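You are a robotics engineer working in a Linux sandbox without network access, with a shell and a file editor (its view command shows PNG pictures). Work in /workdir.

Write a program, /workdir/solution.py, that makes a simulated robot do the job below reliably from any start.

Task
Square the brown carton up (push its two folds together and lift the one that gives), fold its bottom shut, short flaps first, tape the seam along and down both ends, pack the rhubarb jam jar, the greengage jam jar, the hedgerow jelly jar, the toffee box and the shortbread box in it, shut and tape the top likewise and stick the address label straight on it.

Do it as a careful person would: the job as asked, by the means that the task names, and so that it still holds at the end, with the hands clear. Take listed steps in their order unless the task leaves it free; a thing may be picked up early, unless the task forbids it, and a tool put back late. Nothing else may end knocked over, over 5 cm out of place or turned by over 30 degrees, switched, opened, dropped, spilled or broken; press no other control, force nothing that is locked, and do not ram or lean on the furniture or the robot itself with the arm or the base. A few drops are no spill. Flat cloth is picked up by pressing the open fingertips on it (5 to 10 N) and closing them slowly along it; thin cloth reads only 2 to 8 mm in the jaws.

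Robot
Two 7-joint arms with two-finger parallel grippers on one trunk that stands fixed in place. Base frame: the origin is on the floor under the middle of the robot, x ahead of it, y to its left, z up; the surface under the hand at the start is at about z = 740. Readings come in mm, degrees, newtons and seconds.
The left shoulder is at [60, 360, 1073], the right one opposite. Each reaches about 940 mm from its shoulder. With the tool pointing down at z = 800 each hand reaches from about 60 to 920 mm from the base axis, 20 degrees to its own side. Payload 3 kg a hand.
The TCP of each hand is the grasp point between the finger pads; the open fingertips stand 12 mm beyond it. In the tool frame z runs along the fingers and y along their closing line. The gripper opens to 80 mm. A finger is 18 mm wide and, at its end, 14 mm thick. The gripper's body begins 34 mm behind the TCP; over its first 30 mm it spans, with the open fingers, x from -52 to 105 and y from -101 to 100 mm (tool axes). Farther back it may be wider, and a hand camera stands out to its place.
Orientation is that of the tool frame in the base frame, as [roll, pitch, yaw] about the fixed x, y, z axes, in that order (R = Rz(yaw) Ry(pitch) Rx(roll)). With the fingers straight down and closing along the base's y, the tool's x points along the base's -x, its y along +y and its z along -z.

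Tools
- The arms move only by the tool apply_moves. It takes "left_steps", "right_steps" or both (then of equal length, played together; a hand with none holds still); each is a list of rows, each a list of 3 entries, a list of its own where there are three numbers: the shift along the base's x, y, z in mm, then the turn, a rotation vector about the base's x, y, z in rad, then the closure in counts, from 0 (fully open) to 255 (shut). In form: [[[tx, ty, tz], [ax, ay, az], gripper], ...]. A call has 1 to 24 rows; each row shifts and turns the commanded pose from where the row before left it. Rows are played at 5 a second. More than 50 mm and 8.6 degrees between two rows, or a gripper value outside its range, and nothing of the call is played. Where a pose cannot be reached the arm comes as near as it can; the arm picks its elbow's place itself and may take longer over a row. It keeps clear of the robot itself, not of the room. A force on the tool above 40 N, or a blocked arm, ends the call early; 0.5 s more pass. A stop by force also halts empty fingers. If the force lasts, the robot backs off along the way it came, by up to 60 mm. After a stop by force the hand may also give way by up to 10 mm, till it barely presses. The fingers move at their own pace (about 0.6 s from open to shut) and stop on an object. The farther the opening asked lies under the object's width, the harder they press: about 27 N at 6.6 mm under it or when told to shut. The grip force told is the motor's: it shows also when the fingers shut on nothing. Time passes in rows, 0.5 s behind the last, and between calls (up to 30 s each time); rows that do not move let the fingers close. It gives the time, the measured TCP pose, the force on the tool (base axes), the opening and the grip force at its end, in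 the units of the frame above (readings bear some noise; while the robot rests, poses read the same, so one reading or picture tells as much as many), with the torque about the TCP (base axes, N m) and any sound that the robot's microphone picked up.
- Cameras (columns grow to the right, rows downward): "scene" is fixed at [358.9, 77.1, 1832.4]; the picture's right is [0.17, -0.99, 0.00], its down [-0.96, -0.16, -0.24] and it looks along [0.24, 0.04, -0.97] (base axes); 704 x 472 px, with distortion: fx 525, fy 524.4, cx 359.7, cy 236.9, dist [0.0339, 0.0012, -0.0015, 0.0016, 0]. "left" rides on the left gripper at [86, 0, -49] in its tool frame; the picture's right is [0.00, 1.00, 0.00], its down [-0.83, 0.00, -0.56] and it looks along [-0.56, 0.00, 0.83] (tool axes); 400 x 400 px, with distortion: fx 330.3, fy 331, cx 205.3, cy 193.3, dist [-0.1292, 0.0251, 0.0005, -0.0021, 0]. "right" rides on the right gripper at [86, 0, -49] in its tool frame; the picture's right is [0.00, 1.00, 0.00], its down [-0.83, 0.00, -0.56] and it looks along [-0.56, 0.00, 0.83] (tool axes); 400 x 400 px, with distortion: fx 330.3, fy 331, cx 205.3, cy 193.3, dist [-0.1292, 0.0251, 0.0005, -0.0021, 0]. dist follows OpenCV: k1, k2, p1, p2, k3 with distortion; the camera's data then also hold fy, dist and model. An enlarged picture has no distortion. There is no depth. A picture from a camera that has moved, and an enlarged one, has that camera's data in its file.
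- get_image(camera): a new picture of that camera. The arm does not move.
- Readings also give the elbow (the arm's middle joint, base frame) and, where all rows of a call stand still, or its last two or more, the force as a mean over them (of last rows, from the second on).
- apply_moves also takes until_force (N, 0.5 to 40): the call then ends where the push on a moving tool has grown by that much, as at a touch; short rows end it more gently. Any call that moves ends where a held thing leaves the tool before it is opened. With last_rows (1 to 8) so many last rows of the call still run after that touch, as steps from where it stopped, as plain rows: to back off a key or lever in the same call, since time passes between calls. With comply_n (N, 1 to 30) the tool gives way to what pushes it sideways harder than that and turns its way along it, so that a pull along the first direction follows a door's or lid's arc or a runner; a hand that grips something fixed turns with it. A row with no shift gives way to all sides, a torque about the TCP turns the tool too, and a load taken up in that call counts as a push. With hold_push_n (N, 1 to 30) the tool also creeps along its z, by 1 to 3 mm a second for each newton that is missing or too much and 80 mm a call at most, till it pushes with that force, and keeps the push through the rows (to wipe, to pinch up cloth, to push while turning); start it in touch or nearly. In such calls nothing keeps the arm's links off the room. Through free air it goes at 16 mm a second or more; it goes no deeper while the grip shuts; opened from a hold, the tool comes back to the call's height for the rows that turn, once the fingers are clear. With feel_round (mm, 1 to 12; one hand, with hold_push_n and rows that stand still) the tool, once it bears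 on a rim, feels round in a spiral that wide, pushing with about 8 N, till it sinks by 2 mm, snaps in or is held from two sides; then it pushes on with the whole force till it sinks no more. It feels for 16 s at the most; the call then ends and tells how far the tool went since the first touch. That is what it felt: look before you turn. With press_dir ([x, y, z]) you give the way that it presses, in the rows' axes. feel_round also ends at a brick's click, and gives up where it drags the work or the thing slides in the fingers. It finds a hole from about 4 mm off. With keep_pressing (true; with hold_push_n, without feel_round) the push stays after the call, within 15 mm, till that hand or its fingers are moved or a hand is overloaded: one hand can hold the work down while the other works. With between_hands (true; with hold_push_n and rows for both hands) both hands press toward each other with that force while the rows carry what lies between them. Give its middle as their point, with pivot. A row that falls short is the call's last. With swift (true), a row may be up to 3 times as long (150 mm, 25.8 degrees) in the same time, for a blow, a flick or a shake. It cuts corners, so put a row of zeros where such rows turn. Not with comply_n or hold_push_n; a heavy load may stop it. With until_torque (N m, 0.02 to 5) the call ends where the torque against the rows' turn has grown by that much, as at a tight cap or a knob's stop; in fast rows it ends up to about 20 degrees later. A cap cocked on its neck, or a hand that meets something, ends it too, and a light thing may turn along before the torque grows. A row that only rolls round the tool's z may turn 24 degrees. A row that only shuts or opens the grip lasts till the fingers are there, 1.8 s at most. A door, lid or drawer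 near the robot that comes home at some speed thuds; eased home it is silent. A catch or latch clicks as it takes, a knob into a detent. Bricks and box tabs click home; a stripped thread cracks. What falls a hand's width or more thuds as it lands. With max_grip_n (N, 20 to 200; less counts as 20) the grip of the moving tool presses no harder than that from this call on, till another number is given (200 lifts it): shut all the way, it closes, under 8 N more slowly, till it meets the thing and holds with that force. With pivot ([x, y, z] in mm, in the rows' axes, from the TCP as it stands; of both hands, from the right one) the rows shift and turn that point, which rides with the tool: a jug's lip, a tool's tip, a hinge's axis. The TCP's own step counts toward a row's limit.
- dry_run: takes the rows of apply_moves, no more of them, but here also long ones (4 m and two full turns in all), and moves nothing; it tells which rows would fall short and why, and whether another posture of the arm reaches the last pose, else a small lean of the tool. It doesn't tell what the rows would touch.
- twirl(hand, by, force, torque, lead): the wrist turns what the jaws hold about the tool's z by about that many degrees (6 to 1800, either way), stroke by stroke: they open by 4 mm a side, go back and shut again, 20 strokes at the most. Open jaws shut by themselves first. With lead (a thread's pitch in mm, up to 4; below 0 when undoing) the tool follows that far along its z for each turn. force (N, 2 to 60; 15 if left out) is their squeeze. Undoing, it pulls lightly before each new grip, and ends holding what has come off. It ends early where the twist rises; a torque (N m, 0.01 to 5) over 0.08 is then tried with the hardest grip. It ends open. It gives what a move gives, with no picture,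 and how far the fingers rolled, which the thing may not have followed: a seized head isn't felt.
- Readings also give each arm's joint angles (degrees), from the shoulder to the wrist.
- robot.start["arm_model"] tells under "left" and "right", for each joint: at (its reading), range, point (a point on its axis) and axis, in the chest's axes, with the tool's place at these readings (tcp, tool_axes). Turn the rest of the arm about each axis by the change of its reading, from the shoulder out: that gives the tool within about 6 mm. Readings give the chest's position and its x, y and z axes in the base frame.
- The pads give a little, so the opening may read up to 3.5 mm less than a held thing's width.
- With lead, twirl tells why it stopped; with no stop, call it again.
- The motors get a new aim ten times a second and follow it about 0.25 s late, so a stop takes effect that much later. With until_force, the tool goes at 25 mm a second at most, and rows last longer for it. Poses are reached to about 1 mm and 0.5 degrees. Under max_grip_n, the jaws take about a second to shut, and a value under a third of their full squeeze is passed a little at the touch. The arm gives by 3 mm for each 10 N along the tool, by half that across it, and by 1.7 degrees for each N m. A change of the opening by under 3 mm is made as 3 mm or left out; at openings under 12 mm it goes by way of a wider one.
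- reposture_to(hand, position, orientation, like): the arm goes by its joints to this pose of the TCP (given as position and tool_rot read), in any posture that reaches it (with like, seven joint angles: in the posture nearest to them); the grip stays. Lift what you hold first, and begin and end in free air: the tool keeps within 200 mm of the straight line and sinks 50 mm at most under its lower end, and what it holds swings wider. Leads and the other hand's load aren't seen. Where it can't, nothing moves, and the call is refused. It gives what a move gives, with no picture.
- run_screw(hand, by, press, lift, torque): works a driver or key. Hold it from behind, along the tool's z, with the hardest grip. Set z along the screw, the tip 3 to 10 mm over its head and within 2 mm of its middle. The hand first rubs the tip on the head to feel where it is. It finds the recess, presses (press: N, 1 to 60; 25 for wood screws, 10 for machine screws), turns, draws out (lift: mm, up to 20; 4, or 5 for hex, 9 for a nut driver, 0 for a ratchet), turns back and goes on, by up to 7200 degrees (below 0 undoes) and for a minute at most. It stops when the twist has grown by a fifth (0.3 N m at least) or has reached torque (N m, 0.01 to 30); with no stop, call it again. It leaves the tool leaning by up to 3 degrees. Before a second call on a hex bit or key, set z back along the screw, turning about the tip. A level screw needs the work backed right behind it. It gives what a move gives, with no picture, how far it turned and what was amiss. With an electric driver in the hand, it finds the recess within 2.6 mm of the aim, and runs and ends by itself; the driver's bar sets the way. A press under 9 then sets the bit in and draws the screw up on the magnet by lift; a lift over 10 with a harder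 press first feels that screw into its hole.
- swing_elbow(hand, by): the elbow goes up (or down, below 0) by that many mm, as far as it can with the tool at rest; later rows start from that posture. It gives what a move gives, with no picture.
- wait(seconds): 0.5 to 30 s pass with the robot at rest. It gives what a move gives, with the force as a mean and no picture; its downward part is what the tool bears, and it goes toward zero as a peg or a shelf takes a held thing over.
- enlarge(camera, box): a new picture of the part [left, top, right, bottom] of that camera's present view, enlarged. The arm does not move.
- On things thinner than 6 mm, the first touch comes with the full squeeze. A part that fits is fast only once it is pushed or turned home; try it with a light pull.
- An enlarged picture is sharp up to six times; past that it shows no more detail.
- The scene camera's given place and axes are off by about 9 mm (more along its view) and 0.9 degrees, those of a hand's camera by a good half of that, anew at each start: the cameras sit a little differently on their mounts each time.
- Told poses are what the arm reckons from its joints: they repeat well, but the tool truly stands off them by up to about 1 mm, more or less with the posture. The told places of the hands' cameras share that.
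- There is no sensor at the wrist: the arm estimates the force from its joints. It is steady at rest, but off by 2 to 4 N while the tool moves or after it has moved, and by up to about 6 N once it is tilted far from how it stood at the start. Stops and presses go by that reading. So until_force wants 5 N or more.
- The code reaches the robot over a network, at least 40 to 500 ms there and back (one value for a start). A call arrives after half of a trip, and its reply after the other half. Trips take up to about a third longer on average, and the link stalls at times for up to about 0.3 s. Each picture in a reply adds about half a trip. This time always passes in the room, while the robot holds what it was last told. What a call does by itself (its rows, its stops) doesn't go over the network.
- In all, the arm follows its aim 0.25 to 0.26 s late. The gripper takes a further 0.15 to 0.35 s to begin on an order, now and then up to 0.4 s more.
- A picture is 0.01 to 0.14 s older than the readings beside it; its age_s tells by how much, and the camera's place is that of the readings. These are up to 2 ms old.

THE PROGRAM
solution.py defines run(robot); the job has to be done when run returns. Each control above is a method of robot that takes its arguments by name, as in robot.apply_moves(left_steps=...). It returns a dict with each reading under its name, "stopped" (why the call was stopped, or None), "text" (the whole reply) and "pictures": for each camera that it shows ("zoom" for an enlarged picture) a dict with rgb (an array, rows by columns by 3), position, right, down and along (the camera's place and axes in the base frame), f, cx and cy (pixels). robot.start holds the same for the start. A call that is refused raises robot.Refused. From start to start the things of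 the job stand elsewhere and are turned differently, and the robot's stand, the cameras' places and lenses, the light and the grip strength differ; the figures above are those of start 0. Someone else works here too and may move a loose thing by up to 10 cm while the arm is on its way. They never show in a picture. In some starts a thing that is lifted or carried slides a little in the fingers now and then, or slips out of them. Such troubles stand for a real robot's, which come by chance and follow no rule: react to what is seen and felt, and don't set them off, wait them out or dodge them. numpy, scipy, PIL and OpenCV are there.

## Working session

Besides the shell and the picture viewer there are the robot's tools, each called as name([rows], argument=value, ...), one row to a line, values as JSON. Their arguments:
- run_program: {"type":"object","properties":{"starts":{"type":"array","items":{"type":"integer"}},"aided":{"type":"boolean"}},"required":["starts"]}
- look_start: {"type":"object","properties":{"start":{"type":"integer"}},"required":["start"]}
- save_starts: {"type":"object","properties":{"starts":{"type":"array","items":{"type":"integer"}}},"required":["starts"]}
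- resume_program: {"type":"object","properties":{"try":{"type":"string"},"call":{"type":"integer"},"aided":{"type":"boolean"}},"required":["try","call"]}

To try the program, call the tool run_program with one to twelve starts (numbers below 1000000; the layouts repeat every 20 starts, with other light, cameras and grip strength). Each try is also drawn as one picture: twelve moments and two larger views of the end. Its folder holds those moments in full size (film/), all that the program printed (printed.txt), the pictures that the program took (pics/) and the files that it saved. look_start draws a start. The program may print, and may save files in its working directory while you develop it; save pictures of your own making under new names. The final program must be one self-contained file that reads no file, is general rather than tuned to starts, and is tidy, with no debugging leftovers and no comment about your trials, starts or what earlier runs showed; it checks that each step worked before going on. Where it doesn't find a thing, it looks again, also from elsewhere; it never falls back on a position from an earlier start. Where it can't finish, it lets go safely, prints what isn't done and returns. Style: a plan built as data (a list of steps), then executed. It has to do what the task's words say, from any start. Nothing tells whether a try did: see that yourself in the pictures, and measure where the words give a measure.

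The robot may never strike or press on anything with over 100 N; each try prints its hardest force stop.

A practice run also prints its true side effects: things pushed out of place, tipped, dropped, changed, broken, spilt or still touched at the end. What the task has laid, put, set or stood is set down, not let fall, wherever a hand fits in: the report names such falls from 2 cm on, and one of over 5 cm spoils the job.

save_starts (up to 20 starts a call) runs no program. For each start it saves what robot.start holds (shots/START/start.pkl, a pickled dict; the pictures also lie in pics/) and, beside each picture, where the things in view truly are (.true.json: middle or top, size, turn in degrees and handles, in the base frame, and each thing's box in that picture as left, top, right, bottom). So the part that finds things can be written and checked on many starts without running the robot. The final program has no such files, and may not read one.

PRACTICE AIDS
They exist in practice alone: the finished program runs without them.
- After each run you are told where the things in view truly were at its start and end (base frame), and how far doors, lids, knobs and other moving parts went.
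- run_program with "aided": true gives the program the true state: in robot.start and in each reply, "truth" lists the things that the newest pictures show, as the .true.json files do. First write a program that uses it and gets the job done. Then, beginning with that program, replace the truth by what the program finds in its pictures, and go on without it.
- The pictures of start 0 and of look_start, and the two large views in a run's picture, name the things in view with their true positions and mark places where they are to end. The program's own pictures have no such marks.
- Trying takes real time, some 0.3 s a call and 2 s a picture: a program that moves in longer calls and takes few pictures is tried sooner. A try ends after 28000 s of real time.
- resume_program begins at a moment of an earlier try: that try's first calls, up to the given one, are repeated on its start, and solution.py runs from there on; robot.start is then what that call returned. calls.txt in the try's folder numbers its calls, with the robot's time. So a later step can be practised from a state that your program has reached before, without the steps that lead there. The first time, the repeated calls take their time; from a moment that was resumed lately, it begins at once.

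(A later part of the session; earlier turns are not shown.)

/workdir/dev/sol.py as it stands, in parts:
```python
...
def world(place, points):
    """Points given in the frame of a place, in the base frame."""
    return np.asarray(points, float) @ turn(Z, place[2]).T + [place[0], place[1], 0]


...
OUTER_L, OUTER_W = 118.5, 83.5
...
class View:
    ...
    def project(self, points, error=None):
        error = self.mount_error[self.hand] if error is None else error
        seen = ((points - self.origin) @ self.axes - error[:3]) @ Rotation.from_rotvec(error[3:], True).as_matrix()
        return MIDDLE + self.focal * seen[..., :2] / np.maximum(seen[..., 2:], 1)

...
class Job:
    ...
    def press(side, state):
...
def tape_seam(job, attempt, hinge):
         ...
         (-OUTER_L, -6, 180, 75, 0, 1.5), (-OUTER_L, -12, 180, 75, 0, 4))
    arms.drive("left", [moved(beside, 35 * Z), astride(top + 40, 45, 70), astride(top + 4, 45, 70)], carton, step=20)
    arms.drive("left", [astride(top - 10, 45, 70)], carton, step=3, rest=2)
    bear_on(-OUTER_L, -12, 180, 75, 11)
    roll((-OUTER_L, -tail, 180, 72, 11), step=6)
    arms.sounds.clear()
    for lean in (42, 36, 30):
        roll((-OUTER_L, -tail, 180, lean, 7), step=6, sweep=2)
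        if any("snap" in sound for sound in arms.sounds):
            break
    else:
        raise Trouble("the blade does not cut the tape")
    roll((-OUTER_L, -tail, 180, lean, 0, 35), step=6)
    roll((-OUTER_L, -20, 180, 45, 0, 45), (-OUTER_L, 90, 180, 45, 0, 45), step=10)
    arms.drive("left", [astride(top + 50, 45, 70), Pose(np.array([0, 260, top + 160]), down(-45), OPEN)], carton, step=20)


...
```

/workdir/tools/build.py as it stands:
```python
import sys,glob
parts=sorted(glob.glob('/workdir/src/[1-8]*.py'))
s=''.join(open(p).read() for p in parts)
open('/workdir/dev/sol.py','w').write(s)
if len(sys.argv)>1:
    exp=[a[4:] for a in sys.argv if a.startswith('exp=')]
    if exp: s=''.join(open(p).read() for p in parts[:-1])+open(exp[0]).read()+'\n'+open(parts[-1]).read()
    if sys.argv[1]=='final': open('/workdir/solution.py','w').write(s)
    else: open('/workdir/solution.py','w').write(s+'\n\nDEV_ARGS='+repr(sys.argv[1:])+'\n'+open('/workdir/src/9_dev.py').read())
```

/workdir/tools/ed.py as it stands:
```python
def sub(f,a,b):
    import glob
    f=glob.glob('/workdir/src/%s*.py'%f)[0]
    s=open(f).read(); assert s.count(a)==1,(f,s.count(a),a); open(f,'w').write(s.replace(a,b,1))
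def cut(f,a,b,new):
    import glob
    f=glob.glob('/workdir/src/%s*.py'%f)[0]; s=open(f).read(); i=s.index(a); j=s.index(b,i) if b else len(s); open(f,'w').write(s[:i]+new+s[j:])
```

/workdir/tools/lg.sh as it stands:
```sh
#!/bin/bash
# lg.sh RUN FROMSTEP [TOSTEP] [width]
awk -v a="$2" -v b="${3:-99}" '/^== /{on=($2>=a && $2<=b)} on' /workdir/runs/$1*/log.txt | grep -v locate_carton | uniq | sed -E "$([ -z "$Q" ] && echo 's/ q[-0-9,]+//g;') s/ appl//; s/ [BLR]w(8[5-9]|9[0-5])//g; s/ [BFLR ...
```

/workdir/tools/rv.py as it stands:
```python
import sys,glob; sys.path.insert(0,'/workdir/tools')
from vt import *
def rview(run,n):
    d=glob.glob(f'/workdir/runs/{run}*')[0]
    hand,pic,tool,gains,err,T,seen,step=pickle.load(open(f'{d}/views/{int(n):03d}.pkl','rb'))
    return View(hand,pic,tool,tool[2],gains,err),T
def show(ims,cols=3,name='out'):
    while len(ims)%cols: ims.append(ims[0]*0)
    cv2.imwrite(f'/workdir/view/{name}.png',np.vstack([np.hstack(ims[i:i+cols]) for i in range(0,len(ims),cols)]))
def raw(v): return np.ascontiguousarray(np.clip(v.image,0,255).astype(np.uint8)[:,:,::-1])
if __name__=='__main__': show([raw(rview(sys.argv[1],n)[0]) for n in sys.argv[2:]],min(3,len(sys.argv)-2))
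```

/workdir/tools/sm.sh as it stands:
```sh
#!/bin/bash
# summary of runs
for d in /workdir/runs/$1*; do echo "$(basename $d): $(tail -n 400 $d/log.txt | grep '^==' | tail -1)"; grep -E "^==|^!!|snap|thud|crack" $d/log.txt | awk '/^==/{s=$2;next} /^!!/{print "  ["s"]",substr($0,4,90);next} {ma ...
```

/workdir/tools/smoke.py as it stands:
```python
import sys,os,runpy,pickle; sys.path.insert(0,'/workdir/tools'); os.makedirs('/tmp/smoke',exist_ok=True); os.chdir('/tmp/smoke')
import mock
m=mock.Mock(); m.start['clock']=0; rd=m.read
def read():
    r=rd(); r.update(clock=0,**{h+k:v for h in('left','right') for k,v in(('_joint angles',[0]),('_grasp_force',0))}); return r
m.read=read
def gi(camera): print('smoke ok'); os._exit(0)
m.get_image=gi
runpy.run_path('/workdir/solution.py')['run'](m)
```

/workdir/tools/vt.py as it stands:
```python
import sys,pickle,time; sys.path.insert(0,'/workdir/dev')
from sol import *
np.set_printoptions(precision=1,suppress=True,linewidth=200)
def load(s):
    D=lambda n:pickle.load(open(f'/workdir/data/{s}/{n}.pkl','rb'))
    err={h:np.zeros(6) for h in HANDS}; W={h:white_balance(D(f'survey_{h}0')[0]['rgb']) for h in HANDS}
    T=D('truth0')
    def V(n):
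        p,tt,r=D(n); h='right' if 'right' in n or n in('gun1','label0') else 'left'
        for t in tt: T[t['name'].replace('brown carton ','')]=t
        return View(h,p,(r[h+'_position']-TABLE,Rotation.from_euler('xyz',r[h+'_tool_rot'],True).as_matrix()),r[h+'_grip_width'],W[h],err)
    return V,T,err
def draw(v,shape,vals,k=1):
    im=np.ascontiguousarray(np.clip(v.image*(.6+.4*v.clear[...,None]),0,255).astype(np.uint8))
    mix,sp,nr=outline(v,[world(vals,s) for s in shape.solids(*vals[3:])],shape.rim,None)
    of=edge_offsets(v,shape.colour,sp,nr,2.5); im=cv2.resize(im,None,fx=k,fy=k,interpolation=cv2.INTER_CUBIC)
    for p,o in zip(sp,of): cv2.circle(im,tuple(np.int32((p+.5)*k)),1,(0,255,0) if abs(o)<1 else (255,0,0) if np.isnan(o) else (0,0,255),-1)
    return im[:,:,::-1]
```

```bash
cd /workdir && tools/sm.sh 063; grep -h "moved" runs/063_start{45,48,59}/log.txt | grep -v label | cut -c1-120; tools/lg.sh 063_start48 23 25 200 | cut -c1-200
```

```text
063_start45: == 26 stick the label on @471 t=1287 AGAIN
  [6] square the carton up: stopped in row 18 (right hand): the force on the tool passed its lim
  [11] 238 tape_seam:1385 snap', 'stops so far: 1, the hardest at 42 N
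  [23] 441 tape_seam:1385 snap, rip, snap, rip, snap', 'stops so far: 1, the hardest at 42 N
  [26] stick the label on: reposture_to was refused: it found no way there; nothing moved
  [26] stick the label on: reposture_to was refused: it found no way there; nothing moved
  [26] Not done: stick the label on; check the label; clear the hands
063_start48: == 26 stick the label on @443 t=1096 AGAIN
  [23] 401 tape_seam:1385 snap, rip, snap
  [26] stick the label on: a hand fell short of its aim
  [26] stick the label on: a hand fell short of its aim
  [26] Not done: stick the label on; check the label; clear the hands
063_start57: == 7 stand it bottom up @165 t=318 AGAIN
  [6] square the carton up: stopped in row 6 (left hand): the force on the tool passed its limit
  [6] 103 locate_carton:725 thud', 'stops so far: 1, the hardest at 40 N
  [7] stand it bottom up: the carton does not stand open on its end
  [7] stand it bottom up: the carton is not as it should be
  [7] Not done: stand it bottom up; fold the short bottom flaps; swing the seam into line; fold 
063_start59: == 26 stick the label on @467 t=1142 AGAIN
  [23] tape the top: stopped in row 4 (right hand): the held thing left the tool
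  [23] 430 tape_seam:1385 snap, rip, snap, rip, snap
  [26] stick the label on: a hand fell short of its aim
  [26] stick the label on: a hand fell short of its aim
  [26] Not done: stick the label on; check the label; clear the hands
   moved rhubarb jam jar 468,136,788 -> 469,136,778 t0 seen 308
   moved greengage jam jar 600,133,789 -> 599,133,778 t0 seen 320
   moved hedgerow jelly jar 535,134,788 -> 535,134,775 t0 seen 332
   moved toffee box 492,82,789 -> 492,82,777 t0 seen 344
   moved shortbread box 574,82,791 -> 573,82,775 t0 seen 356
   moved rhubarb jam jar 471,137,778 -> 470,131,778 t0 seen 393
471 reposture_to REFUSED it found no way there; nothing moved
474 reposture_to REFUSED it found no way there; nothing moved
   moved rhubarb jam jar 479,130,789 -> 482,131,778 t0 seen 268
   moved greengage jam jar 606,126,788 -> 606,128,778 t0 seen 280
   moved hedgerow jelly jar 541,128,788 -> 541,128,775 t0 seen 292
   moved toffee box 504,78,789 -> 508,78,777 t7 seen 304
   moved shortbread box 581,75,792 -> 581,75,775 t0 seen 316
   moved rhubarb jam jar 436,135,789 -> 435,136,778 t0 seen 281
   moved greengage jam jar 570,129,789 -> 570,130,778 t0 seen 294
   moved hedgerow jelly jar 503,132,788 -> 503,133,775 t0 seen 306
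   moved toffee box 460,83,789 -> 459,83,777 t0 seen 319
   moved shortbread box 545,78,792 -> 545,79,775 t0 seen 331
== 23 tape the top @356 t=904 
357 hold_shut:1160 |l 460,106,116 F-4,6,16 w50 (544,185,792 y0.0 t90) Bt90 Ft90 Lt90 
 fit card [545. 103.6 -1.8 90. 90. 90. 90. ] -> [545.9 102.3 0.4 85.4 94.2 90.2 88.7] [82 70]
 fit card [545. 95.6 -1.8 90. 90. 90. 90. ] -> [545.9 102.3 0.4 85.4 94.2 90.1 88.6] [82 69]
 flaps (90, 90, 90, 90) [0. 0. 5. 0.]
365 take_gun:1304 |r 525,-332,179 F-0,1,-1 w80 (544,184,792 y0.0 t90) Bt90 Ft90 Lt90 
 fit red [ 558. -315.7 -0.6] -> [ 561.4 -313.2 5.3] [70]
367 grip_handle:1280 |r 526,-332,76 F-1,1,0 w80 (544,184,792 y0.0 t90) Bt90 Ft90 Lt90 
368 grip_handle:1281 |r 526,-332,46 F2,-1,-0 w80 (545,184,792 y0.0 t90) Bt90 Ft90 Lt90 
369 grip_handle:1282 |r 526,-332,46 F2,-0,-0 w22 <red -37,18,17 t0> (545,184,792 y0.0 t90) Bt90 Ft90 Lt90 
370 slide_gun:1295 |r 526,-297,45 F0,0,-2 w22 <red -37,17,16 t0> (545,184,792 y0.0 t90) Bt90 Ft90 Lt90 
371 slide_gun:1296 |r 526,-297,46 F1,0,-1 w80 (545,184,792 y0.0 t90) Bt90 Ft90 Lt90 
372 grip_handle:1280 |r 526,-297,75 F-0,1,-1 w80 (545,184,792 y0.0 t90) Bt90 Ft90 Lt90 
373 grip_handle:1281 |r 526,-297,29 F0,0,-1 w80 (545,184,792 y0.0 t90) Bt90 Ft90 Lt90 
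374 grip_handle:1282 |r 526,-296,29 F-0,0,-1 w22 <red -38,18,0 t0> (545,184,792 y0.0 t90) Bt90 Ft90 Lt90 
375 carry_gun:1318 |r 587,-218,287 F-4,0,-6 w22 <red -37,17,1 t90> (545,184,792 y0.0 t90) Bt90 Ft90 Lt90 
376 carry_gun:1318 |r 738,105,233 F-3,1,-5 w22 <red -37,17,1 t90> (545,184,792 y0.0 t90) Bt90 Ft90 Lt90 
377 bear_on:1349 |r 730,105,234 F-3,-1,-5 w22 <red -37,17,1 t90> (545,184,792 y0.0 t90) Bt90 Ft90 Lt90 
378 bear_on:1349 |r 726,106,233 F-3,-0,-6 w22 <red -38,17,1 t90> (545,184,792 y0.0 t90) Bt90 Ft90 Lt90 
379 bear_on:1349 |r 723,105,233 F0,1,-6 w22 <red -37,17,1 t90> (545,184,792 y0.0 t90) Bt90 Ft90 Lt90 
380 bear_on:1354 |r 717,105,236 F2,1,-6 w22 <red -38,18,0 t90> (545,184,792 y0.0 t90) Bt90 Ft90 Lt90 ['heard: rip'] 
381 tape_seam:1364 |r 718,104,274 F-1,1,-7 w22 <red -37,17,1 t90> (545,184,792 y0.0 t90) Bt90 Ft90 Lt90 ['heard: rip'] 
382 tape_seam:1365 |r 690,106,299 F-2,1,-8 w22 <red -38,17,1 t90> (545,184,792 y0.0 t90) Bt90 Ft90 Lt90 
383 bear_on:1349 |r 688,106,300 F-3,1,-7 w22 <red -38,17,0 t90> (545,184,792 y0.0 t90) Bt90 Ft90 Lt90 
384 bear_on:1349 |r 688,105,297 F-3,1,-6 w22 <red -38,17,0 t90> (545,184,792 y0.0 t90) Bt90 Ft90 Lt90 
385 bear_on:1349 |r 688,106,296 F-2,1,1 w22 <red -38,17,1 t90> (545,184,792 y0.0 t90) Bt90 Ft90 Lt90 ['heard: rip'] 
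386 bear_on:1354 |r 690,106,295 F-3,2,3 w22 <red -38,17,1 t90> (545,184,792 y0.0 t90) Bt90 Ft90 Lt90 
387 tape_seam:1367 |r 622,106,296 F-3,1,3 w22 <red -38,17,1 t90> (545,184,792 y0.0 t90) Bt90 Ft90 Lt90 ['heard: rip, rip'] 
388 tape_seam:1371 |l 530,200,160 F0,2,0 w79 (545,184,792 y0.0 t90) Bt90 Ft90 Lt90 Rt90 
389 tape_seam:1371 |l 545,175,124 F1,3,-1 w79 (545,184,792 y0.0 t90) Bt90 Ft90 Lt90 Rt90 
390 tape_seam:1374 |l 546,176,119 F0,2,15 w79 (545,184,792 y0.0 t90) Bt90 Ft90 Lt90 Rt90 
391 tape_seam:1376 |r 442,104,283 F-3,0,7 w22 <red -37,19,1 t90> (545,184,792 y0.0 t90) Bt90 Ft90 Lt90 Rt90 ['heard: rip, rip, rip'] 
392 tape_seam:1376 |r 295,101,225 F-3,0,-5 w22 <red -37,18,1 t90> (545,184,792 y0.0 t90) Bt90 Ft90 Lt90 Rt90 ['heard: rip, rip, rip'] 
393 tape_seam:1377 |r 246,101,173 F-4,0,-6 w22 <red -38,17,0 t90> (545,184,792 y0.0 t90) Bt90 Ft90 Lt90 Rt90 
394 tape_seam:1379 |l 590,103,122 F2,1,0 w70 (545,184,792 y0.0 t90) Bt90 Ft90 Lt90 Rt90 
395 tape_seam:1380 |l 590,103,116 F-6,6,17 w70 (545,184,792 y0.0 t90) Bt90 Ft90 Lt90 Rt90 
396 bear_on:1349 |r 246,102,172 F-3,1,-6 w22 <red -37,18,0 t90> (545,184,792 y0.0 t90) Bt90 Ft90 Lt90 Rt90 
397 bear_on:1349 |r 250,101,172 F-3,2,-8 w22 <red -37,18,1 t90> (545,184,792 y0.0 t90) Bt90 Ft90 Lt90 Rt90 
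398 bear_on:1349 |r 253,101,172 F-8,0,-7 w22 <red -37,17,0 t90> (545,184,792 y0.0 t90) Bt90 Ft90 Lt90 Rt90 ['heard: rip'] 
399 bear_on:1354 |r 255,101,177 F-11,-0,-8 w22 <red -38,17,0 t90> (546,184,792 y0.0 t90) Bt90 Ft90 Lt90 Rt90 
400 tape_seam:1382 |r 260,101,151 F-10,-0,-6 w22 <red -37,16,0 t90> (547,184,792 y0.0 t90) Bt90 Ft90 Lt90 Rt90 ['heard: rip'] 
401 tape_seam:1385 |r 329,101,217 F-5,-0,-7 w23 <red -38,16,1 t90> (547,184,792 y0.0 t90) Bt90 Ft90 Lt90 Rt90 ['heard: snap, rip, snap'] 
402 tape_seam:1390 |r 286,101,214 F-4,0,-8 w23 <red -38,15,0 t90> (547,184,792 y0.0 t90) Bt90 Ft90 Lt90 Rt90 
403 tape_seam:1391 |r 268,101,345 F-4,1,-8 w23 <red -38,15,1 t90> (547,184,792 y0.0 t90) Bt90 Ft90 Lt90 Rt90 
404 tape_seam:1392 |l 544,363,266 F1,1,-0 w79 (546,184,792 y0.0 t90) Bt90 Ft90 Lt90 Rt90 
 est [545.9 102.3 0.4]
== 24 put the tape gun back @404 t=1016 
405 carry_gun:1318 |r 519,-266,225 F-1,0,-5 w22 <red -37,17,2 t17> (546,184,792 y0.0 t90) Bt90 Ft90 Lt90 Rt90 
406 carry_gun:1318 |r 526,-298,64 F0,-0,-5 w22 <red -37,18,1 t2> (546,184,792 y0.0 t90) Bt90 Ft90 Lt90 Rt90 
407 set_down:566 |r 527,-297,31 F1,-1,-1 w22 <red -37,18,2 t1> (546,184,792 y0.0 t90) Bt90 Ft90 Lt90 Rt90 
408 put_gun_back:1407 |r 526,-297,30 F-0,1,-1 w80 (546,184,792 y0.0 t90) Bt90 Ft90 Lt90 Rt90 
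409 grip_handle:1280 |r 526,-297,74 F-0,-1,-1 w80 (546,184,792 y0.0 t90) Bt90 Ft90 Lt90 Rt90 
410 grip_handle:1281 |r 526,-297,46 F-0,-0,-2 w80 (546,184,792 y0.0 t90) Bt90 Ft90 Lt90 Rt90 
411 grip_handle:1282 |r 526,-297,45 F1,-0,-1 w22 <red -37,17,16 t0> (546,184,792 y0.0 t90) Bt90 Ft90 Lt90 Rt90 
412 slide_gun:1295 |r 526,-332,46 F-1,-1,-0 w22 <red -38,18,17 t0> (546,184,792 y0.0 t90) Bt90 Ft90 Lt90 Rt90 
413 slide_gun:1296 |r 526,-332,46 F-1,-0,-1 w80 (546,184,792 y0.0 t90) Bt90 Ft90 Lt90 Rt90 
414 put_gun_back:1409 |r 526,-332,180 F1,0,-2 w80 (546,184,792 y0.0 t90) Bt90 Ft90 Lt90 Rt90 
 fit red [ 552.4 -316.2 -0.7] -> [ 560.7 -313.5 5.7] [71]
 est [545.9 102.3 0.4]
== 25 check the top tape @415 t=1037 
 fit card [545.9 102.3 0.4 90. 90. 90. 90. ] -> [548. 101.1 0.4 83.2 84.6 89.5 82.5] [81 91]
 flaps (90, 90, 90, 90) [0. 0. 0. 0.]
423 check_tape:1419 repo |r 450,-400,380 F0,2,-0 w80 (546,184,792 y0.0 t90) Bt90 Ft90 Lt90 Rt90 
424 check_tape:1421 |l 388,100,237 F2,1,-1 w79 (546,184,792 y0.0 t90) Bt90 Ft90 Lt90 Rt90 
 tape [65 62 62 62 58 59 60 56 54 54 47 39]
 tape [38 37 35 34 33 30 30]
426 check_tape:1421 |l 672,102,237 F2,2,-0 w79 (546,184,792 y0.0 t90) Bt90 Ft90 Lt90 Rt90 
427 check_tape:1421 |l 708,103,237 F1,1,-2 w79 (546,184,792 y0.0 t90) Bt90 Ft90 Lt90 Rt90 
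 tape [14 13 14 21 27 31 38 44 44 49 53 46]
 tape [18 17 15 15 15 15 16]
 est [548. 101.1 0.4]
```

View /workdir/runs/063_start48/film.png

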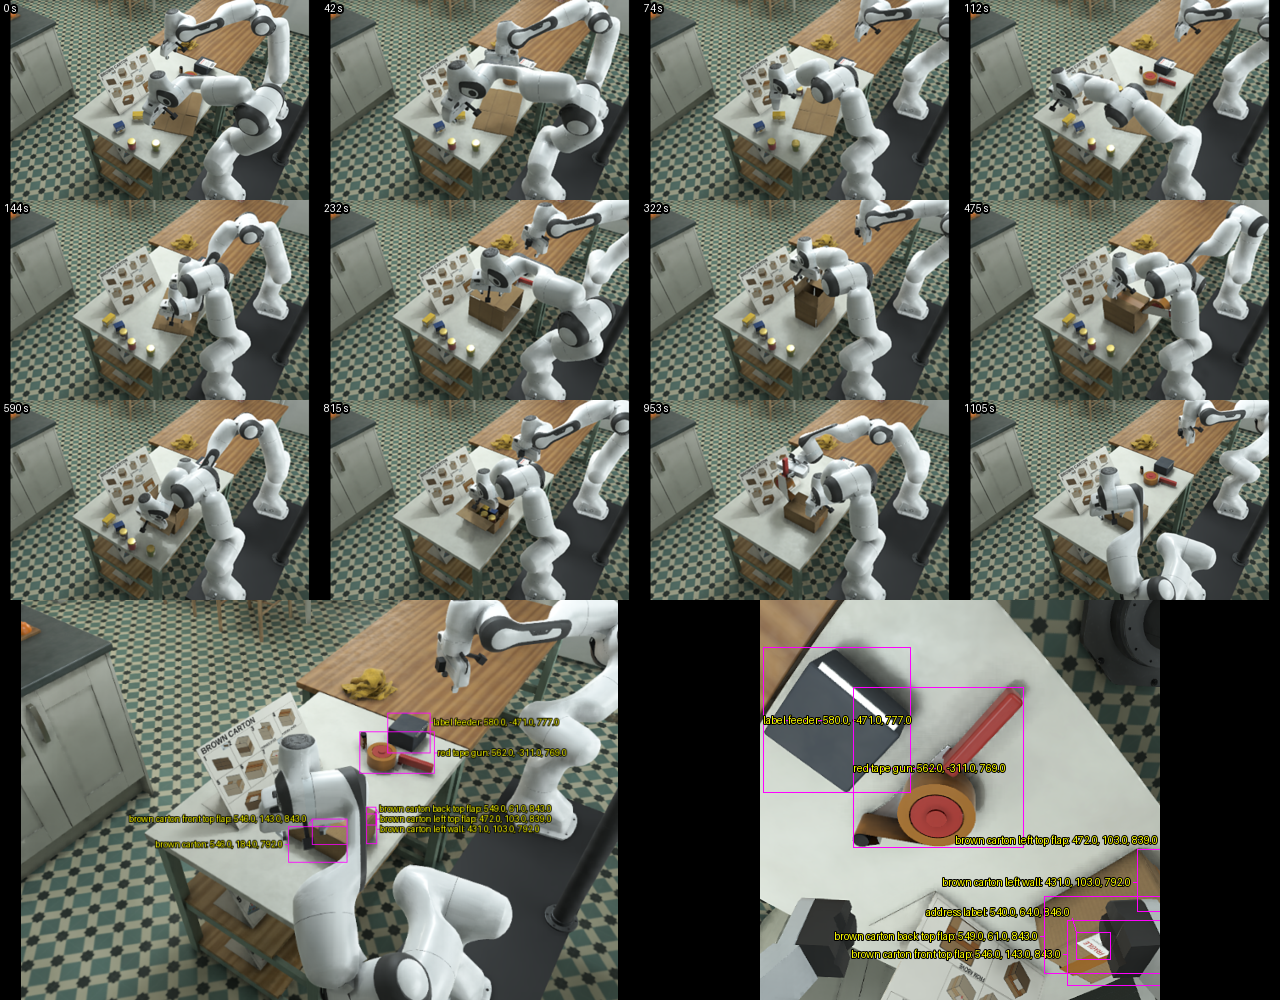

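```bash
cd /workdir && ls runs/063_start48/views | tail -8 | tr '\n' ' '; cat > /tmp/t.py <<'E'
import sys; sys.path.insert(0,'/workdir/tools')
from rv import *
ims=[]
for run,ns,place in (('063_start48',(425,428),(548,101.1,.4)),('063_start45',None,(537.6,107.1,1.9)),('063_start59',None,(507.5,105.5,-1.4))):
    d=glob.glob(f'/workdir/runs/{run}*')[0]; import os
    cand=[int(f[:-4]) for f in sorted(os.listdir(d+'/views')) if pickle.load(open(d+'/views/'+f,'rb'))[-1]==25][-2:]
    for n,end in zip(cand,(-1,1)):
        v,T=rview(run,n)
        ys,zs=np.meshgrid(np.arange(-70,70,.33),np.arange(125,-15,-.33))
        P=world(place,np.dstack([ys*0+end*OUTER_L,ys,zs])); px=np.float32(v.project(P))
        im=cv2.remap(np.clip(v.image*1.5,0,255).astype(np.uint8)[:,:,::-1].copy(),px[...,0],px[...,1],cv2.INTER_CUBIC)
        for z in range(0,101,10): cv2.line(im,(0,int((125-104.75+z)/.33)),(25 if z%50 else 60,int((125-104.75+z)/.33)),(0,255,255))
        ims.append(im)
show(ims[0::2]+ims[1::2])
E
rm -f view/out.png; python3 /tmp/t.py
```

```text
364.pkl 366.pkl 415.pkl 419.pkl 422.pkl 425.pkl 428.pkl 430.pkl 
```

View /workdir/view/out.png

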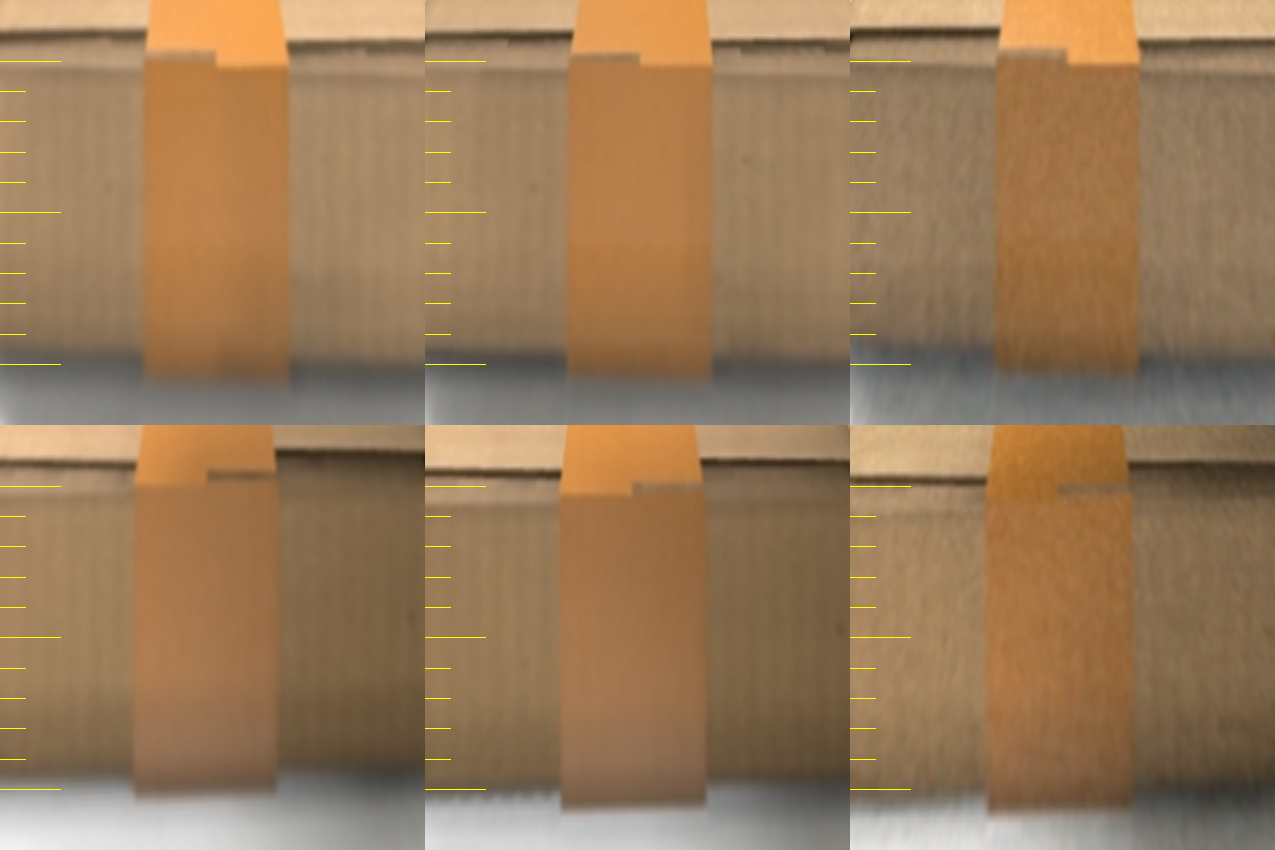

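```bash
cd /workdir && python3 - <<'E'
import sys; sys.path.insert(0,'tools')
from ed import *
sub('70','''        if any("snap" in sound for sound in arms.sounds):''','''        if "".join(arms.sounds).endswith("snap"):''')
E
python3 tools/build.py tries=2 && python3 -u tools/smoke.py && python3 tools/mock.py
```

```text
smoke ok
[573.  33.   0.] [540. 110.   0.] 294 calls
[600. 141.   0.] [572 110   0] 294 calls
[500.   2.   0.] [500. 107.   0.] 314 calls
[500. 187.   0.] [525. 143.   0.] 314 calls
[600. -29.   0.] [572.  76.   0.] 294 calls
```

run_program(starts=[53,42,57,49], aided=true)

```text
start 53: the program ran to its end; ended at 360 s after 161 calls; force stops 0; side effects: none; picture: runs/069_start53/film.png
truly, at the start (base frame, mm): brown carton middle [391.0, 18.0, 742.0], turned -90.0 degrees; rhubarb jam jar middle [357.0, 185.0, 771.0], turned 106.0 degrees; brown carton inside top [346.0, 18.0, 823.0], turned -90.0 degrees; greengage jam jar middle [382.0, 315.0, 771.0], turned 20.0 degrees; hedgerow jelly jar middle [638.0, 301.0, 771.0], turned 8.0 degrees; toffee box middle [664.0, 96.0, 770.0], turned -16.0 degrees; shortbread box middle [456.0, 249.0, 767.0], turned 98.0 degrees; address label middle [519.0, -527.0, 815.0], turned -91.0 degrees; brown carton back top flap middle [483.0, -141.0, 751.0], turned to 0.0 degrees (shut 90.0, open 0.0); brown carton back wall middle [392.0, -142.0, 751.0], turned to 178.0 degrees (shut 90.0, open 0.0); brown carton front top flap middle [482.0, 19.0, 742.0], turned to 0.0 degrees (shut 90.0, open 0.0); brown carton left top flap middle [478.0, 54.0, 748.0], turned to 0.0 degrees (shut 90.0, open 0.0); brown carton left wall middle [390.0, 53.0, 748.0], turned to 2.0 degrees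 (shut 90.0, open 0.0); brown carton back bottom flap middle [300.0, -142.0, 751.0], turned to 0.0 degrees (shut 90.0, open 0.0); brown carton front bottom flap middle [299.0, 18.0, 742.0], turned to 0.0 degrees (shut 90.0, open 0.0); brown carton left bottom flap middle [303.0, 53.0, 748.0], turned to 0.0 degrees (shut 90.0, open 0.0)
truly, at the end (base frame, mm): brown carton middle [501.0, 89.0, 742.0], turned -90.0 degrees; rhubarb jam jar middle [432.0, 360.0, 771.0], turned 106.0 degrees; brown carton inside top [456.0, 89.0, 823.0], turned -90.0 degrees; greengage jam jar middle [355.0, 348.0, 771.0], turned 20.0 degrees; hedgerow jelly jar middle [656.0, 306.0, 771.0], turned 9.0 degrees; toffee box middle [589.0, 362.0, 770.0], turned 90.0 degrees; shortbread box middle [697.0, 366.0, 767.0], turned 0.0 degrees; address label middle [519.0, -527.0, 815.0], turned -91.0 degrees; red tape gun middle [537.0, -342.0, 769.0], turned 1.0 degrees; label feeder middle [545.0, -528.0, 777.0], turned -91.0 degrees; brown carton left bottom flap middle [414.0, 139.0, 790.0], turned to -0.0 degrees (shut 90.0, open 0.0); brown carton left wall middle [501.0, 138.0, 790.0], turned to 33.8 degrees (shut 90.0, open 0.0); brown carton left top flap middle [588.0, 138.0, 790.0], turned to -0.0 degrees (shut 90.0, open 0.0); brown carton right bottom flap middle [413.0, -93.0, 787.0], turned to -0.0 degrees (shut 90.0, open 0.0); brown carton right wall middle [500.0, -94.0, 787.0], turned to 33.8 degrees (shut 90.0, open 0.0)
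truly, parts that move: brown carton back top flap turns from 90 (shut) to 0 (open) degrees: 0 at the start, 0 to 0 on the way, -0 at the end; brown carton back wall turns from 90 (shut) to 0 (open) degrees: 178 at the start, 90.6 to 178 on the way, 146.2 at the end; brown carton front top flap turns from 90 (shut) to 0 (open) degrees: 0 at the start, 0 to 0.1 on the way, 0.1 at the end; brown carton left top flap turns from 90 (shut) to 0 (open) degrees: 0 at the start, 0 to 0 on the way, -0 at the end; brown carton left wall turns from 90 (shut) to 0 (open) degrees: 2 at the start, 2 to 89.4 on the way, 33.8 at the end; brown carton back bottom flap turns from 90 (shut) to 0 (open) degrees: 0 at the start, 0 to 0 on the way, -0 at the end; brown carton front bottom flap turns from 90 (shut) to 0 (open) degrees: 0 at the start, 0 to 0.3 on the way, 0.3 at the end; brown carton left bottom flap turns from 90 (shut) to 0 (open) degrees: 0 at the start, 0 to 0 on the way, -0 at the end
square the carton up: the carton is not as it should be
square the carton up: the carton is not as it should be
Not done: square the carton up; stand it bottom up; fold the short bottom flaps; swing the seam into line; fol

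start 42: the program ran to its end; ended at 1105 s after 453 calls; force stops 0; side effects: none; picture: runs/069_start42/film.png
truly, at the start (base frame, mm): brown carton middle [595.0, -5.0, 742.0], turned -90.0 degrees; rhubarb jam jar middle [456.0, 200.0, 771.0], turned -66.0 degrees; brown carton inside top [550.0, -5.0, 823.0], turned -90.0 degrees; greengage jam jar middle [794.0, 251.0, 771.0], turned 114.0 degrees; hedgerow jelly jar middle [548.0, 253.0, 771.0], turned -152.0 degrees; toffee box middle [800.0, 90.0, 770.0], turned 20.0 degrees; shortbread box middle [628.0, 288.0, 767.0], turned 106.0 degrees; address label middle [685.0, -520.0, 815.0], turned -90.0 degrees; brown carton back wall middle [595.0, -165.0, 751.0], turned to 178.0 degrees (shut 90.0, open 0.0); brown carton back bottom flap middle [504.0, -165.0, 751.0], turned to 0.0 degrees (shut 90.0, open 0.0); red tape gun middle [619.0, -373.0, 769.0], turned 5.0 degrees; brown carton back top flap middle [686.0, -165.0, 751.0], turned to 0.0 degrees (shut 90.0, open 0.0); brown carton front bottom flap middle [504.0, -5.0, 742.0], turned to 0.0 degrees (shut 90.0, open 0.0); brown carton left wall middle [595.0, 30.0, 748.0], turned to 2.0 degrees (shut 90.0, open 0.0); brown carton left bottom flap middle [508.0, 30.0, 748.0], turned to 0.0 degrees (shut 90.0, open 0.0); brown carton front top flap middle [686.0, -5.0, 742.0], turned to 0.0 degrees (shut 90.0, open 0.0)
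truly, at the end (base frame, mm): brown carton middle [540.0, 153.0, 792.0], turned -1.0 degrees; address label middle [541.0, 34.0, 845.0], turned -90.0 degrees; red tape gun middle [619.0, -376.0, 769.0], turned 5.0 degrees; brown carton front top flap middle [540.0, 112.0, 843.0], turned to 90.2 degrees (shut 90.0, open 0.0); brown carton left top flap middle [464.0, 72.0, 839.0], turned to 90.0 degrees (shut 90.0, open 0.0); label feeder middle [711.0, -520.0, 777.0], turned -90.0 degrees
truly, parts that move: brown carton back wall turns from 90 (shut) to 0 (open) degrees: 178 at the start, 50 to 178 on the way, 90.9 at the end; brown carton back bottom flap turns from 90 (shut) to 0 (open) degrees: 0 at the start, 0 to 90.3 on the way, 90 at the end; brown carton back top flap turns from 90 (shut) to 0 (open) degrees: 0 at the start, -139.2 to 90.3 on the way, 90.2 at the end; brown carton front bottom flap turns from 90 (shut) to 0 (open) degrees: 0 at the start, 0 to 90.3 on the way, 90 at the end; brown carton left wall turns from 90 (shut) to 0 (open) degrees: 2 at the start, 2 to 130 on the way, 89.1 at the end; brown carton left bottom flap turns from 90 (shut) to 0 (open) degrees: 0 at the start, 0 to 139.7 on the way, 89.7 at the end; brown carton front top flap turns from 90 (shut) to 0 (open) degrees: 0 at the start, -139.1 to 90.3 on the way, 90.2 at the end; brown carton left top flap turns from 90 (shut) to 0 (open) degrees: 0 at the start, -25.2 to 107.8 on the way, 90 at the end
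The carton is packed, taped and labelled.

start 57: the program ran to its end; ended at 1137 s after 469 calls; force stops 0; side effects: none; picture: runs/069_start57/film.png
truly, at the start (base frame, mm): brown carton middle [595.0, 236.0, 742.0], turned -109.0 degrees; rhubarb jam jar middle [479.0, 484.0, 771.0], turned 157.0 degrees; brown carton inside top [553.0, 251.0, 823.0], turned -109.0 degrees; greengage jam jar middle [430.0, 260.0, 771.0], turned -37.0 degrees; hedgerow jelly jar middle [372.0, 496.0, 771.0], turned 126.0 degrees; toffee box middle [684.0, 482.0, 770.0], turned 179.0 degrees; shortbread box middle [603.0, 439.0, 767.0], turned 78.0 degrees; address label middle [546.0, -329.0, 815.0], turned -91.0 degrees; brown carton back top flap middle [629.0, 55.0, 751.0], turned to 0.0 degrees (shut 90.0, open 0.0); red tape gun middle [578.0, -157.0, 769.0], turned 5.0 degrees; carton leaflet middle [867.0, 10.0, 873.0], turned -92.0 degrees; brown carton back wall middle [543.0, 85.0, 751.0], turned to 178.0 degrees (shut 90.0, open 0.0); brown carton back bottom flap middle [456.0, 115.0, 751.0], turned to 0.0 degrees (shut 90.0, open 0.0); brown carton front top flap middle [681.0, 206.0, 742.0], turned to 0.0 degrees (shut 90.0, open 0.0); brown carton left bottom flap middle [524.0, 298.0, 748.0], turned to 0.0 degrees (shut 90.0, open 0.0); brown carton left top flap middle [689.0, 240.0, 748.0], turned to 0.0 degrees (shut 90.0, open 0.0)
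truly, at the end (base frame, mm): brown carton middle [537.0, 211.0, 792.0], turned 0.0 degrees; address label middle [544.0, 90.0, 845.0], turned -90.0 degrees; brown carton front top flap middle [537.0, 171.0, 843.0], turned to 90.2 degrees (shut 90.0, open 0.0); label feeder middle [572.0, -329.0, 777.0], turned -91.0 degrees; brown carton left top flap middle [462.0, 130.0, 839.0], turned to 90.0 degrees (shut 90.0, open 0.0); brown carton right top flap middle [614.0, 128.0, 839.0], turned to 90.0 degrees (shut 90.0, open 0.0); brown carton left wall middle [421.0, 130.0, 792.0], turned to 88.8 degrees (shut 90.0, open 0.0); brown carton back top flap middle [540.0, 88.0, 843.0], turned to 90.2 degrees (shut 90.0, open 0.0); red tape gun middle [575.0, -161.0, 769.0], turned 5.0 degrees
truly, parts that move: brown carton back top flap turns from 90 (shut) to 0 (open) degrees: 0 at the start, -139 to 90.3 on the way, 90.2 at the end; brown carton back wall turns from 90 (shut) to 0 (open) degrees: 178 at the start, 50 to 178 on the way, 91.2 at the end; brown carton back bottom flap turns from 90 (shut) to 0 (open) degrees: 0 at the start, -0.1 to 90.3 on the way, 90 at the end; brown carton front top flap turns from 90 (shut) to 0 (open) degrees: 0 at the start, -138.2 to 90.3 on the way, 90.2 at the end; brown carton left bottom flap turns from 90 (shut) to 0 (open) degrees: 0 at the start, 0 to 143.3 on the way, 89.7 at the end; brown carton left top flap turns from 90 (shut) to 0 (open) degrees: 0 at the start, -25.6 to 107 on the way, 90 at the end; brown carton right bottom flap turns from 90 (shut) to 0 (open) degrees: -0 at the start, -0 to 140.8 on the way, 89.7 at the end; brown carton right wall turns from 90 (shut) to 0 (open) degrees: 2 at the start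, 2 to 130 on the way, 88.8 at the end
The carton is packed, taped and labelled.

start 49: the program ran to its end; ended at 88 s after 43 calls; force stops 0; side effects: none; picture: runs/069_start49/film.png
truly, at the start (base frame, mm): brown carton middle [412.0, 74.0, 742.0], turned -88.0 degrees; rhubarb jam jar middle [531.0, 343.0, 771.0], turned -114.0 degrees; brown carton inside top [368.0, 72.0, 823.0], turned -88.0 degrees; greengage jam jar middle [411.0, 378.0, 771.0], turned 88.0 degrees; hedgerow jelly jar middle [639.0, 233.0, 771.0], turned -23.0 degrees; toffee box middle [395.0, 269.0, 770.0], turned 79.0 degrees; shortbread box middle [664.0, 75.0, 767.0], turned 176.0 degrees; address label middle [558.0, -474.0, 815.0], turned -89.0 degrees; brown carton back wall middle [418.0, -86.0, 751.0], turned to 178.0 degrees (shut 90.0, open 0.0); brown carton back bottom flap middle [326.0, -89.0, 751.0], turned to 0.0 degrees (shut 90.0, open 0.0); brown carton back top flap middle [509.0, -83.0, 751.0], turned to 0.0 degrees (shut 90.0, open 0.0); brown carton left top flap middle [498.0, 112.0, 748.0], turned to 0.0 degrees (shut 90.0, open 0.0); brown carton front bottom flap middle [321.0, 71.0, 742.0], turned to 0.0 degrees (shut 90.0, open 0.0); brown carton left wall middle [411.0, 109.0, 748.0], turned to 2.0 degrees (shut 90.0, open 0.0); brown carton front top flap middle [503.0, 77.0, 742.0], turned to 0.0 degrees (shut 90.0, open 0.0); brown carton left bottom flap middle [324.0, 106.0, 748.0], turned to 0.0 degrees (shut 90.0, open 0.0)
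truly, at the end (base frame, mm): rhubarb jam jar middle [531.0, 343.0, 771.0], turned -114.0 degrees; brown carton inside top [368.0, 72.0, 823.0], turned -88.0 degrees; hedgerow jelly jar middle [639.0, 233.0, 771.0], turned -23.0 degrees; toffee box middle [395.0, 269.0, 770.0], turned 79.0 degrees; shortbread box middle [664.0, 75.0, 767.0], turned 176.0 degrees; address label middle [558.0, -474.0, 815.0], turned -89.0 degrees; label feeder middle [584.0, -474.0, 777.0], turned -89.0 degrees; red tape gun middle [593.0, -257.0, 769.0], turned -13.0 degrees
truly, parts that move: brown carton back wall turns from 90 (shut) to 0 (open) degrees: 178 at the start, 178 to 178 on the way, 178 at the end; brown carton back bottom flap turns from 90 (shut) to 0 (open) degrees: 0 at the start, 0 to 0 on the way, 0 at the end; brown carton back top flap turns from 90 (shut) to 0 (open) degrees: 0 at the start, 0 to 0 on the way, 0 at the end; brown carton left top flap turns from 90 (shut) to 0 (open) degrees: 0 at the start, 0 to 0 on the way, 0 at the end; brown carton front bottom flap turns from 90 (shut) to 0 (open) degrees: 0 at the start, 0 to 0 on the way, 0 at the end; brown carton left wall turns from 90 (shut) to 0 (open) degrees: 2 at the start, 2 to 2 on the way, 2 at the end; brown carton front top flap turns from 90 (shut) to 0 (open) degrees: 0 at the start, 0 to 0 on the way, 0 at the end; brown carton left bottom flap turns from 90 (shut) to 0 (open) degrees: 0 at the start, 0 to 0 on the way, 0 at the end
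calibrate the cameras: the carton's outline does not match in all views
calibrate the cameras: the carton's outline does not match in all views
Not done: calibrate the cameras; find the things; tell the goods apart; clear the work spot; slide the carton
```

```bash
cd /workdir; awk '/^== 6/{on=1} on' runs/069_start53/log.txt | sed -E 's/ q[-0-9,]+//g' | grep -v "locate_carton.*appl" | cut -c1-170 | head -40; grep -E "fit|==|!!" runs/069_start49/log.txt | cut -c1-250; ls runs/069_start49/views | tr '\n' ' '
```

```text
== 6 square the carton up @107 t=215 
108 square_up:1040 appl |l 500,220,113 F-0,-1,2 w55 |r 500,-165,120 F-2,-0,1 w80 (500,84,742 y-90.0 t0) Bw178  
109 square_up:1041 appl |l 501,217,16 F1,-1,2 w55 |r 500,-162,25 F-0,1,2 w80 (500,84,742 y-90.0 t0) Bw178  
110 square_up:1042 appl |l 501,208,13 F-2,20,5 w55 |r 501,-152,22 F-0,-21,1 w80 (500,85,742 y-90.0 t0) Bw178  
111 square_up:1046 appl |l 500,218,13 F-1,24,0 w54 |r 502,-132,113 F-2,-26,6 w80 (500,97,769 y-89.0 t13) Bw178  
112 square_up:1049 appl |l 501,208,13 F-0,32,6 w54 |r 502,-151,22 F-2,-30,0 w80 (501,85,742 y-90.0 t0) Bw177 Lw3 Rw3  
113 square_up:1046 appl |l 500,211,13 F-1,4,0 w55 |r 500,-122,111 F-1,-3,0 w80 (500,86,743 y-90.0 t0) Bw143 Lw37 Rw37  
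114 square_up:1052 appl |l 501,216,16 F1,2,1 w55 |r 500,-4,177 F-1,-4,-0 w80 (500,85,747 y-89.0 t2) Bw91 Lw89 Rw89  
115 square_up:1053 appl |l 500,215,26 F-2,0,0 w55 (501,83,742 y-90.0 t0) Bw92 Lw88 Rw88  
116 square_up:1055 appl |l 501,135,25 F-0,3,0 w55 |r 500,-84,178 F-2,-1,0 w80 (500,4,742 y-90.0 t0) Bw93 Lw87 Rw87  
117 square_up:1056 appl |r 501,-82,171 F-3,-3,5 w80 (500,4,742 y-90.0 t0) Bw92 Lw88 Rw88  
118 square_up:1057 appl |l 500,275,272 F-0,0,1 w55 (501,89,742 y-90.0 t0) Bw146 Lw34 Rw34  
119 overbend:1016 appl |r 500,32,141 F-1,0,1 w80 (501,89,742 y-90.0 t0) Bw146 Lw34 Rw34  
120 overbend:1017 wait (501,89,742 y-90.0 t0) Bw146 Lw34 Rw34  
121 overbend:1018 appl |r 500,-96,192 F-1,0,-1 w80 (501,89,742 y-90.0 t0) Bw146 Lw34 Rw34  
123 locate_carton:730 repo |l 398,213,395 F-1,0,1 w55 (501,89,742 y-90.0 t0) Bw146 Lw34 Rw34  
126 locate_carton:730 repo |r 398,-223,395 F-0,1,1 w80 (501,89,742 y-90.0 t0) Bw146 Lw34 Rw34  
   fit card [500.   -4.6   0.1  85. ] -> [499.6  -4.2  -0.3  83.3] [23 30]
   fit card [516.   67.4  -4.9  85. ] -> [500.3  85.   -0.6  77. ] [52 15]
129 locate_carton:730 repo |l 562,228,395 F0,-2,0 w80 (501,89,742 y-90.0 t0) Bw146 Lw34 Rw34  
132 locate_carton:730 repo |r 562,-237,395 F-2,-0,-0 w80 (501,89,742 y-90.0 t0) Bw146 Lw34 Rw34  
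   fit card [500.   -4.6   0.1  85. ] -> [499.1  -1.9  -0.9  81.7] [20 25  7 19]
   fit card [492.   75.4   0.1  85. ] -> [499.9  84.7  -0.3  78. ] [49 12 27  1]
135 locate_carton:730 repo |l 303,134,395 F-0,-0,1 w80 (501,89,742 y-90.0 t0) Bw146 Lw34 Rw34  
138 locate_carton:730 repo |r 303,-142,395 F0,2,-0 w80 (501,89,742 y-90.0 t0) Bw146 Lw34 Rw34  
   fit card [500.   -4.6   0.1  85. ] -> [500.7  -3.2   0.2  84.1] [18 30  6 10 15 16]
   fit card [492.   59.4   0.1  85. ] -> [500.4  67.1   0.   85.9] [37 11 17  2 22 14]
!! square the carton up: the carton is not as it should be
   est [500.   -4.6   0.1] goods {'shor': [-0.0, -1.0], 'toff': [-2.0, 0.0], 'hedg': [1.0, 1.0], 'gree': [2.0, 1.0], 'rhub': [2.0, 2.0]}
== 6 square the carton up @140 t=326 AGAIN
141 square_up:1037 appl |l 303,158,395 F0,-1,1 w80 |r 303,-167,395 F-1,1,0 w80 (501,89,742 y-90.0 t0) Bw146 Lw34 Rw34  
143 locate_carton:730 repo |l 399,213,318 F-0,0,2 w80 (501,89,742 y-90.0 t0) Bw146 Lw34  
146 locate_carton:730 repo |r 399,-223,318 F-1,1,1 w80 (501,89,742 y-90.0 t0) Bw146 Lw34 Rw34  
   fit card [500.   -4.6   0.1] -> [501.2   9.9  -0.1] [53 37]
   fit card [500.    3.4   0.1] -> [501.2   9.8  -0.1] [54 37]
149 locate_carton:730 repo |l 563,228,318 F-0,0,2 w80 (501,89,742 y-90.0 t0) Bw146 Lw34 Rw34  
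152 locate_carton:730 repo |r 562,-237,318 F-1,1,-1 w80 (501,89,742 y-90.0 t0) Bw146 Lw34 Rw34  
   fit card [500.   -4.6   0.1] -> [501.3   9.9  -0. ] [53 37 35 19]
   fit card [508.    3.4   0.1] -> [501.3  10.   -0. ] [53 37 35 19]
155 locate_carton:730 repo |l 303,133,318 F0,0,1 w80 (501,89,742 y-90.0 t0) Bw146 Lw34 Rw34  
== 0 survey the table @0 t=0 
== 1 calibrate the cameras @6 t=5 
   fit card [413.7 -11.1   0. ] -> [414.5  -7.4   2.1   1.9  -0.8  12.    0.2   0.5  -0.2  -3.5  -1.3 -10.   -0.7   0.9  -0.4] [ 85  45  80  90  96  91  86  97 100  99]
!! calibrate the cameras: the carton's outline does not match in all views
== 1 calibrate the cameras @24 t=46 AGAIN
   fit card [414.5  -7.4   0. ] -> [414.5  -7.5   2.2   4.4   0.4  12.    0.3   0.2  -0.2  -2.6  -2.  -10.1  -0.8   0.8  -0.5] [ 81  42  82  97  96  91  84  96 100  99]
!! calibrate the cameras: the carton's outline does not match in all views
!! Not done: calibrate the cameras; find the things; tell the goods apart; clear the work spot; slide the carton to the work spot; square the carton up; stand it bottom up; fold the short bottom flaps; swing the seam into line; fold the long bottom f
002.pkl 003.pkl 005.pkl 006.pkl 010.pkl 012.pkl 015.pkl 018.pkl 020.pkl 023.pkl 028.pkl 030.pkl 033.pkl 036.pkl 038.pkl 041.pkl 
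```

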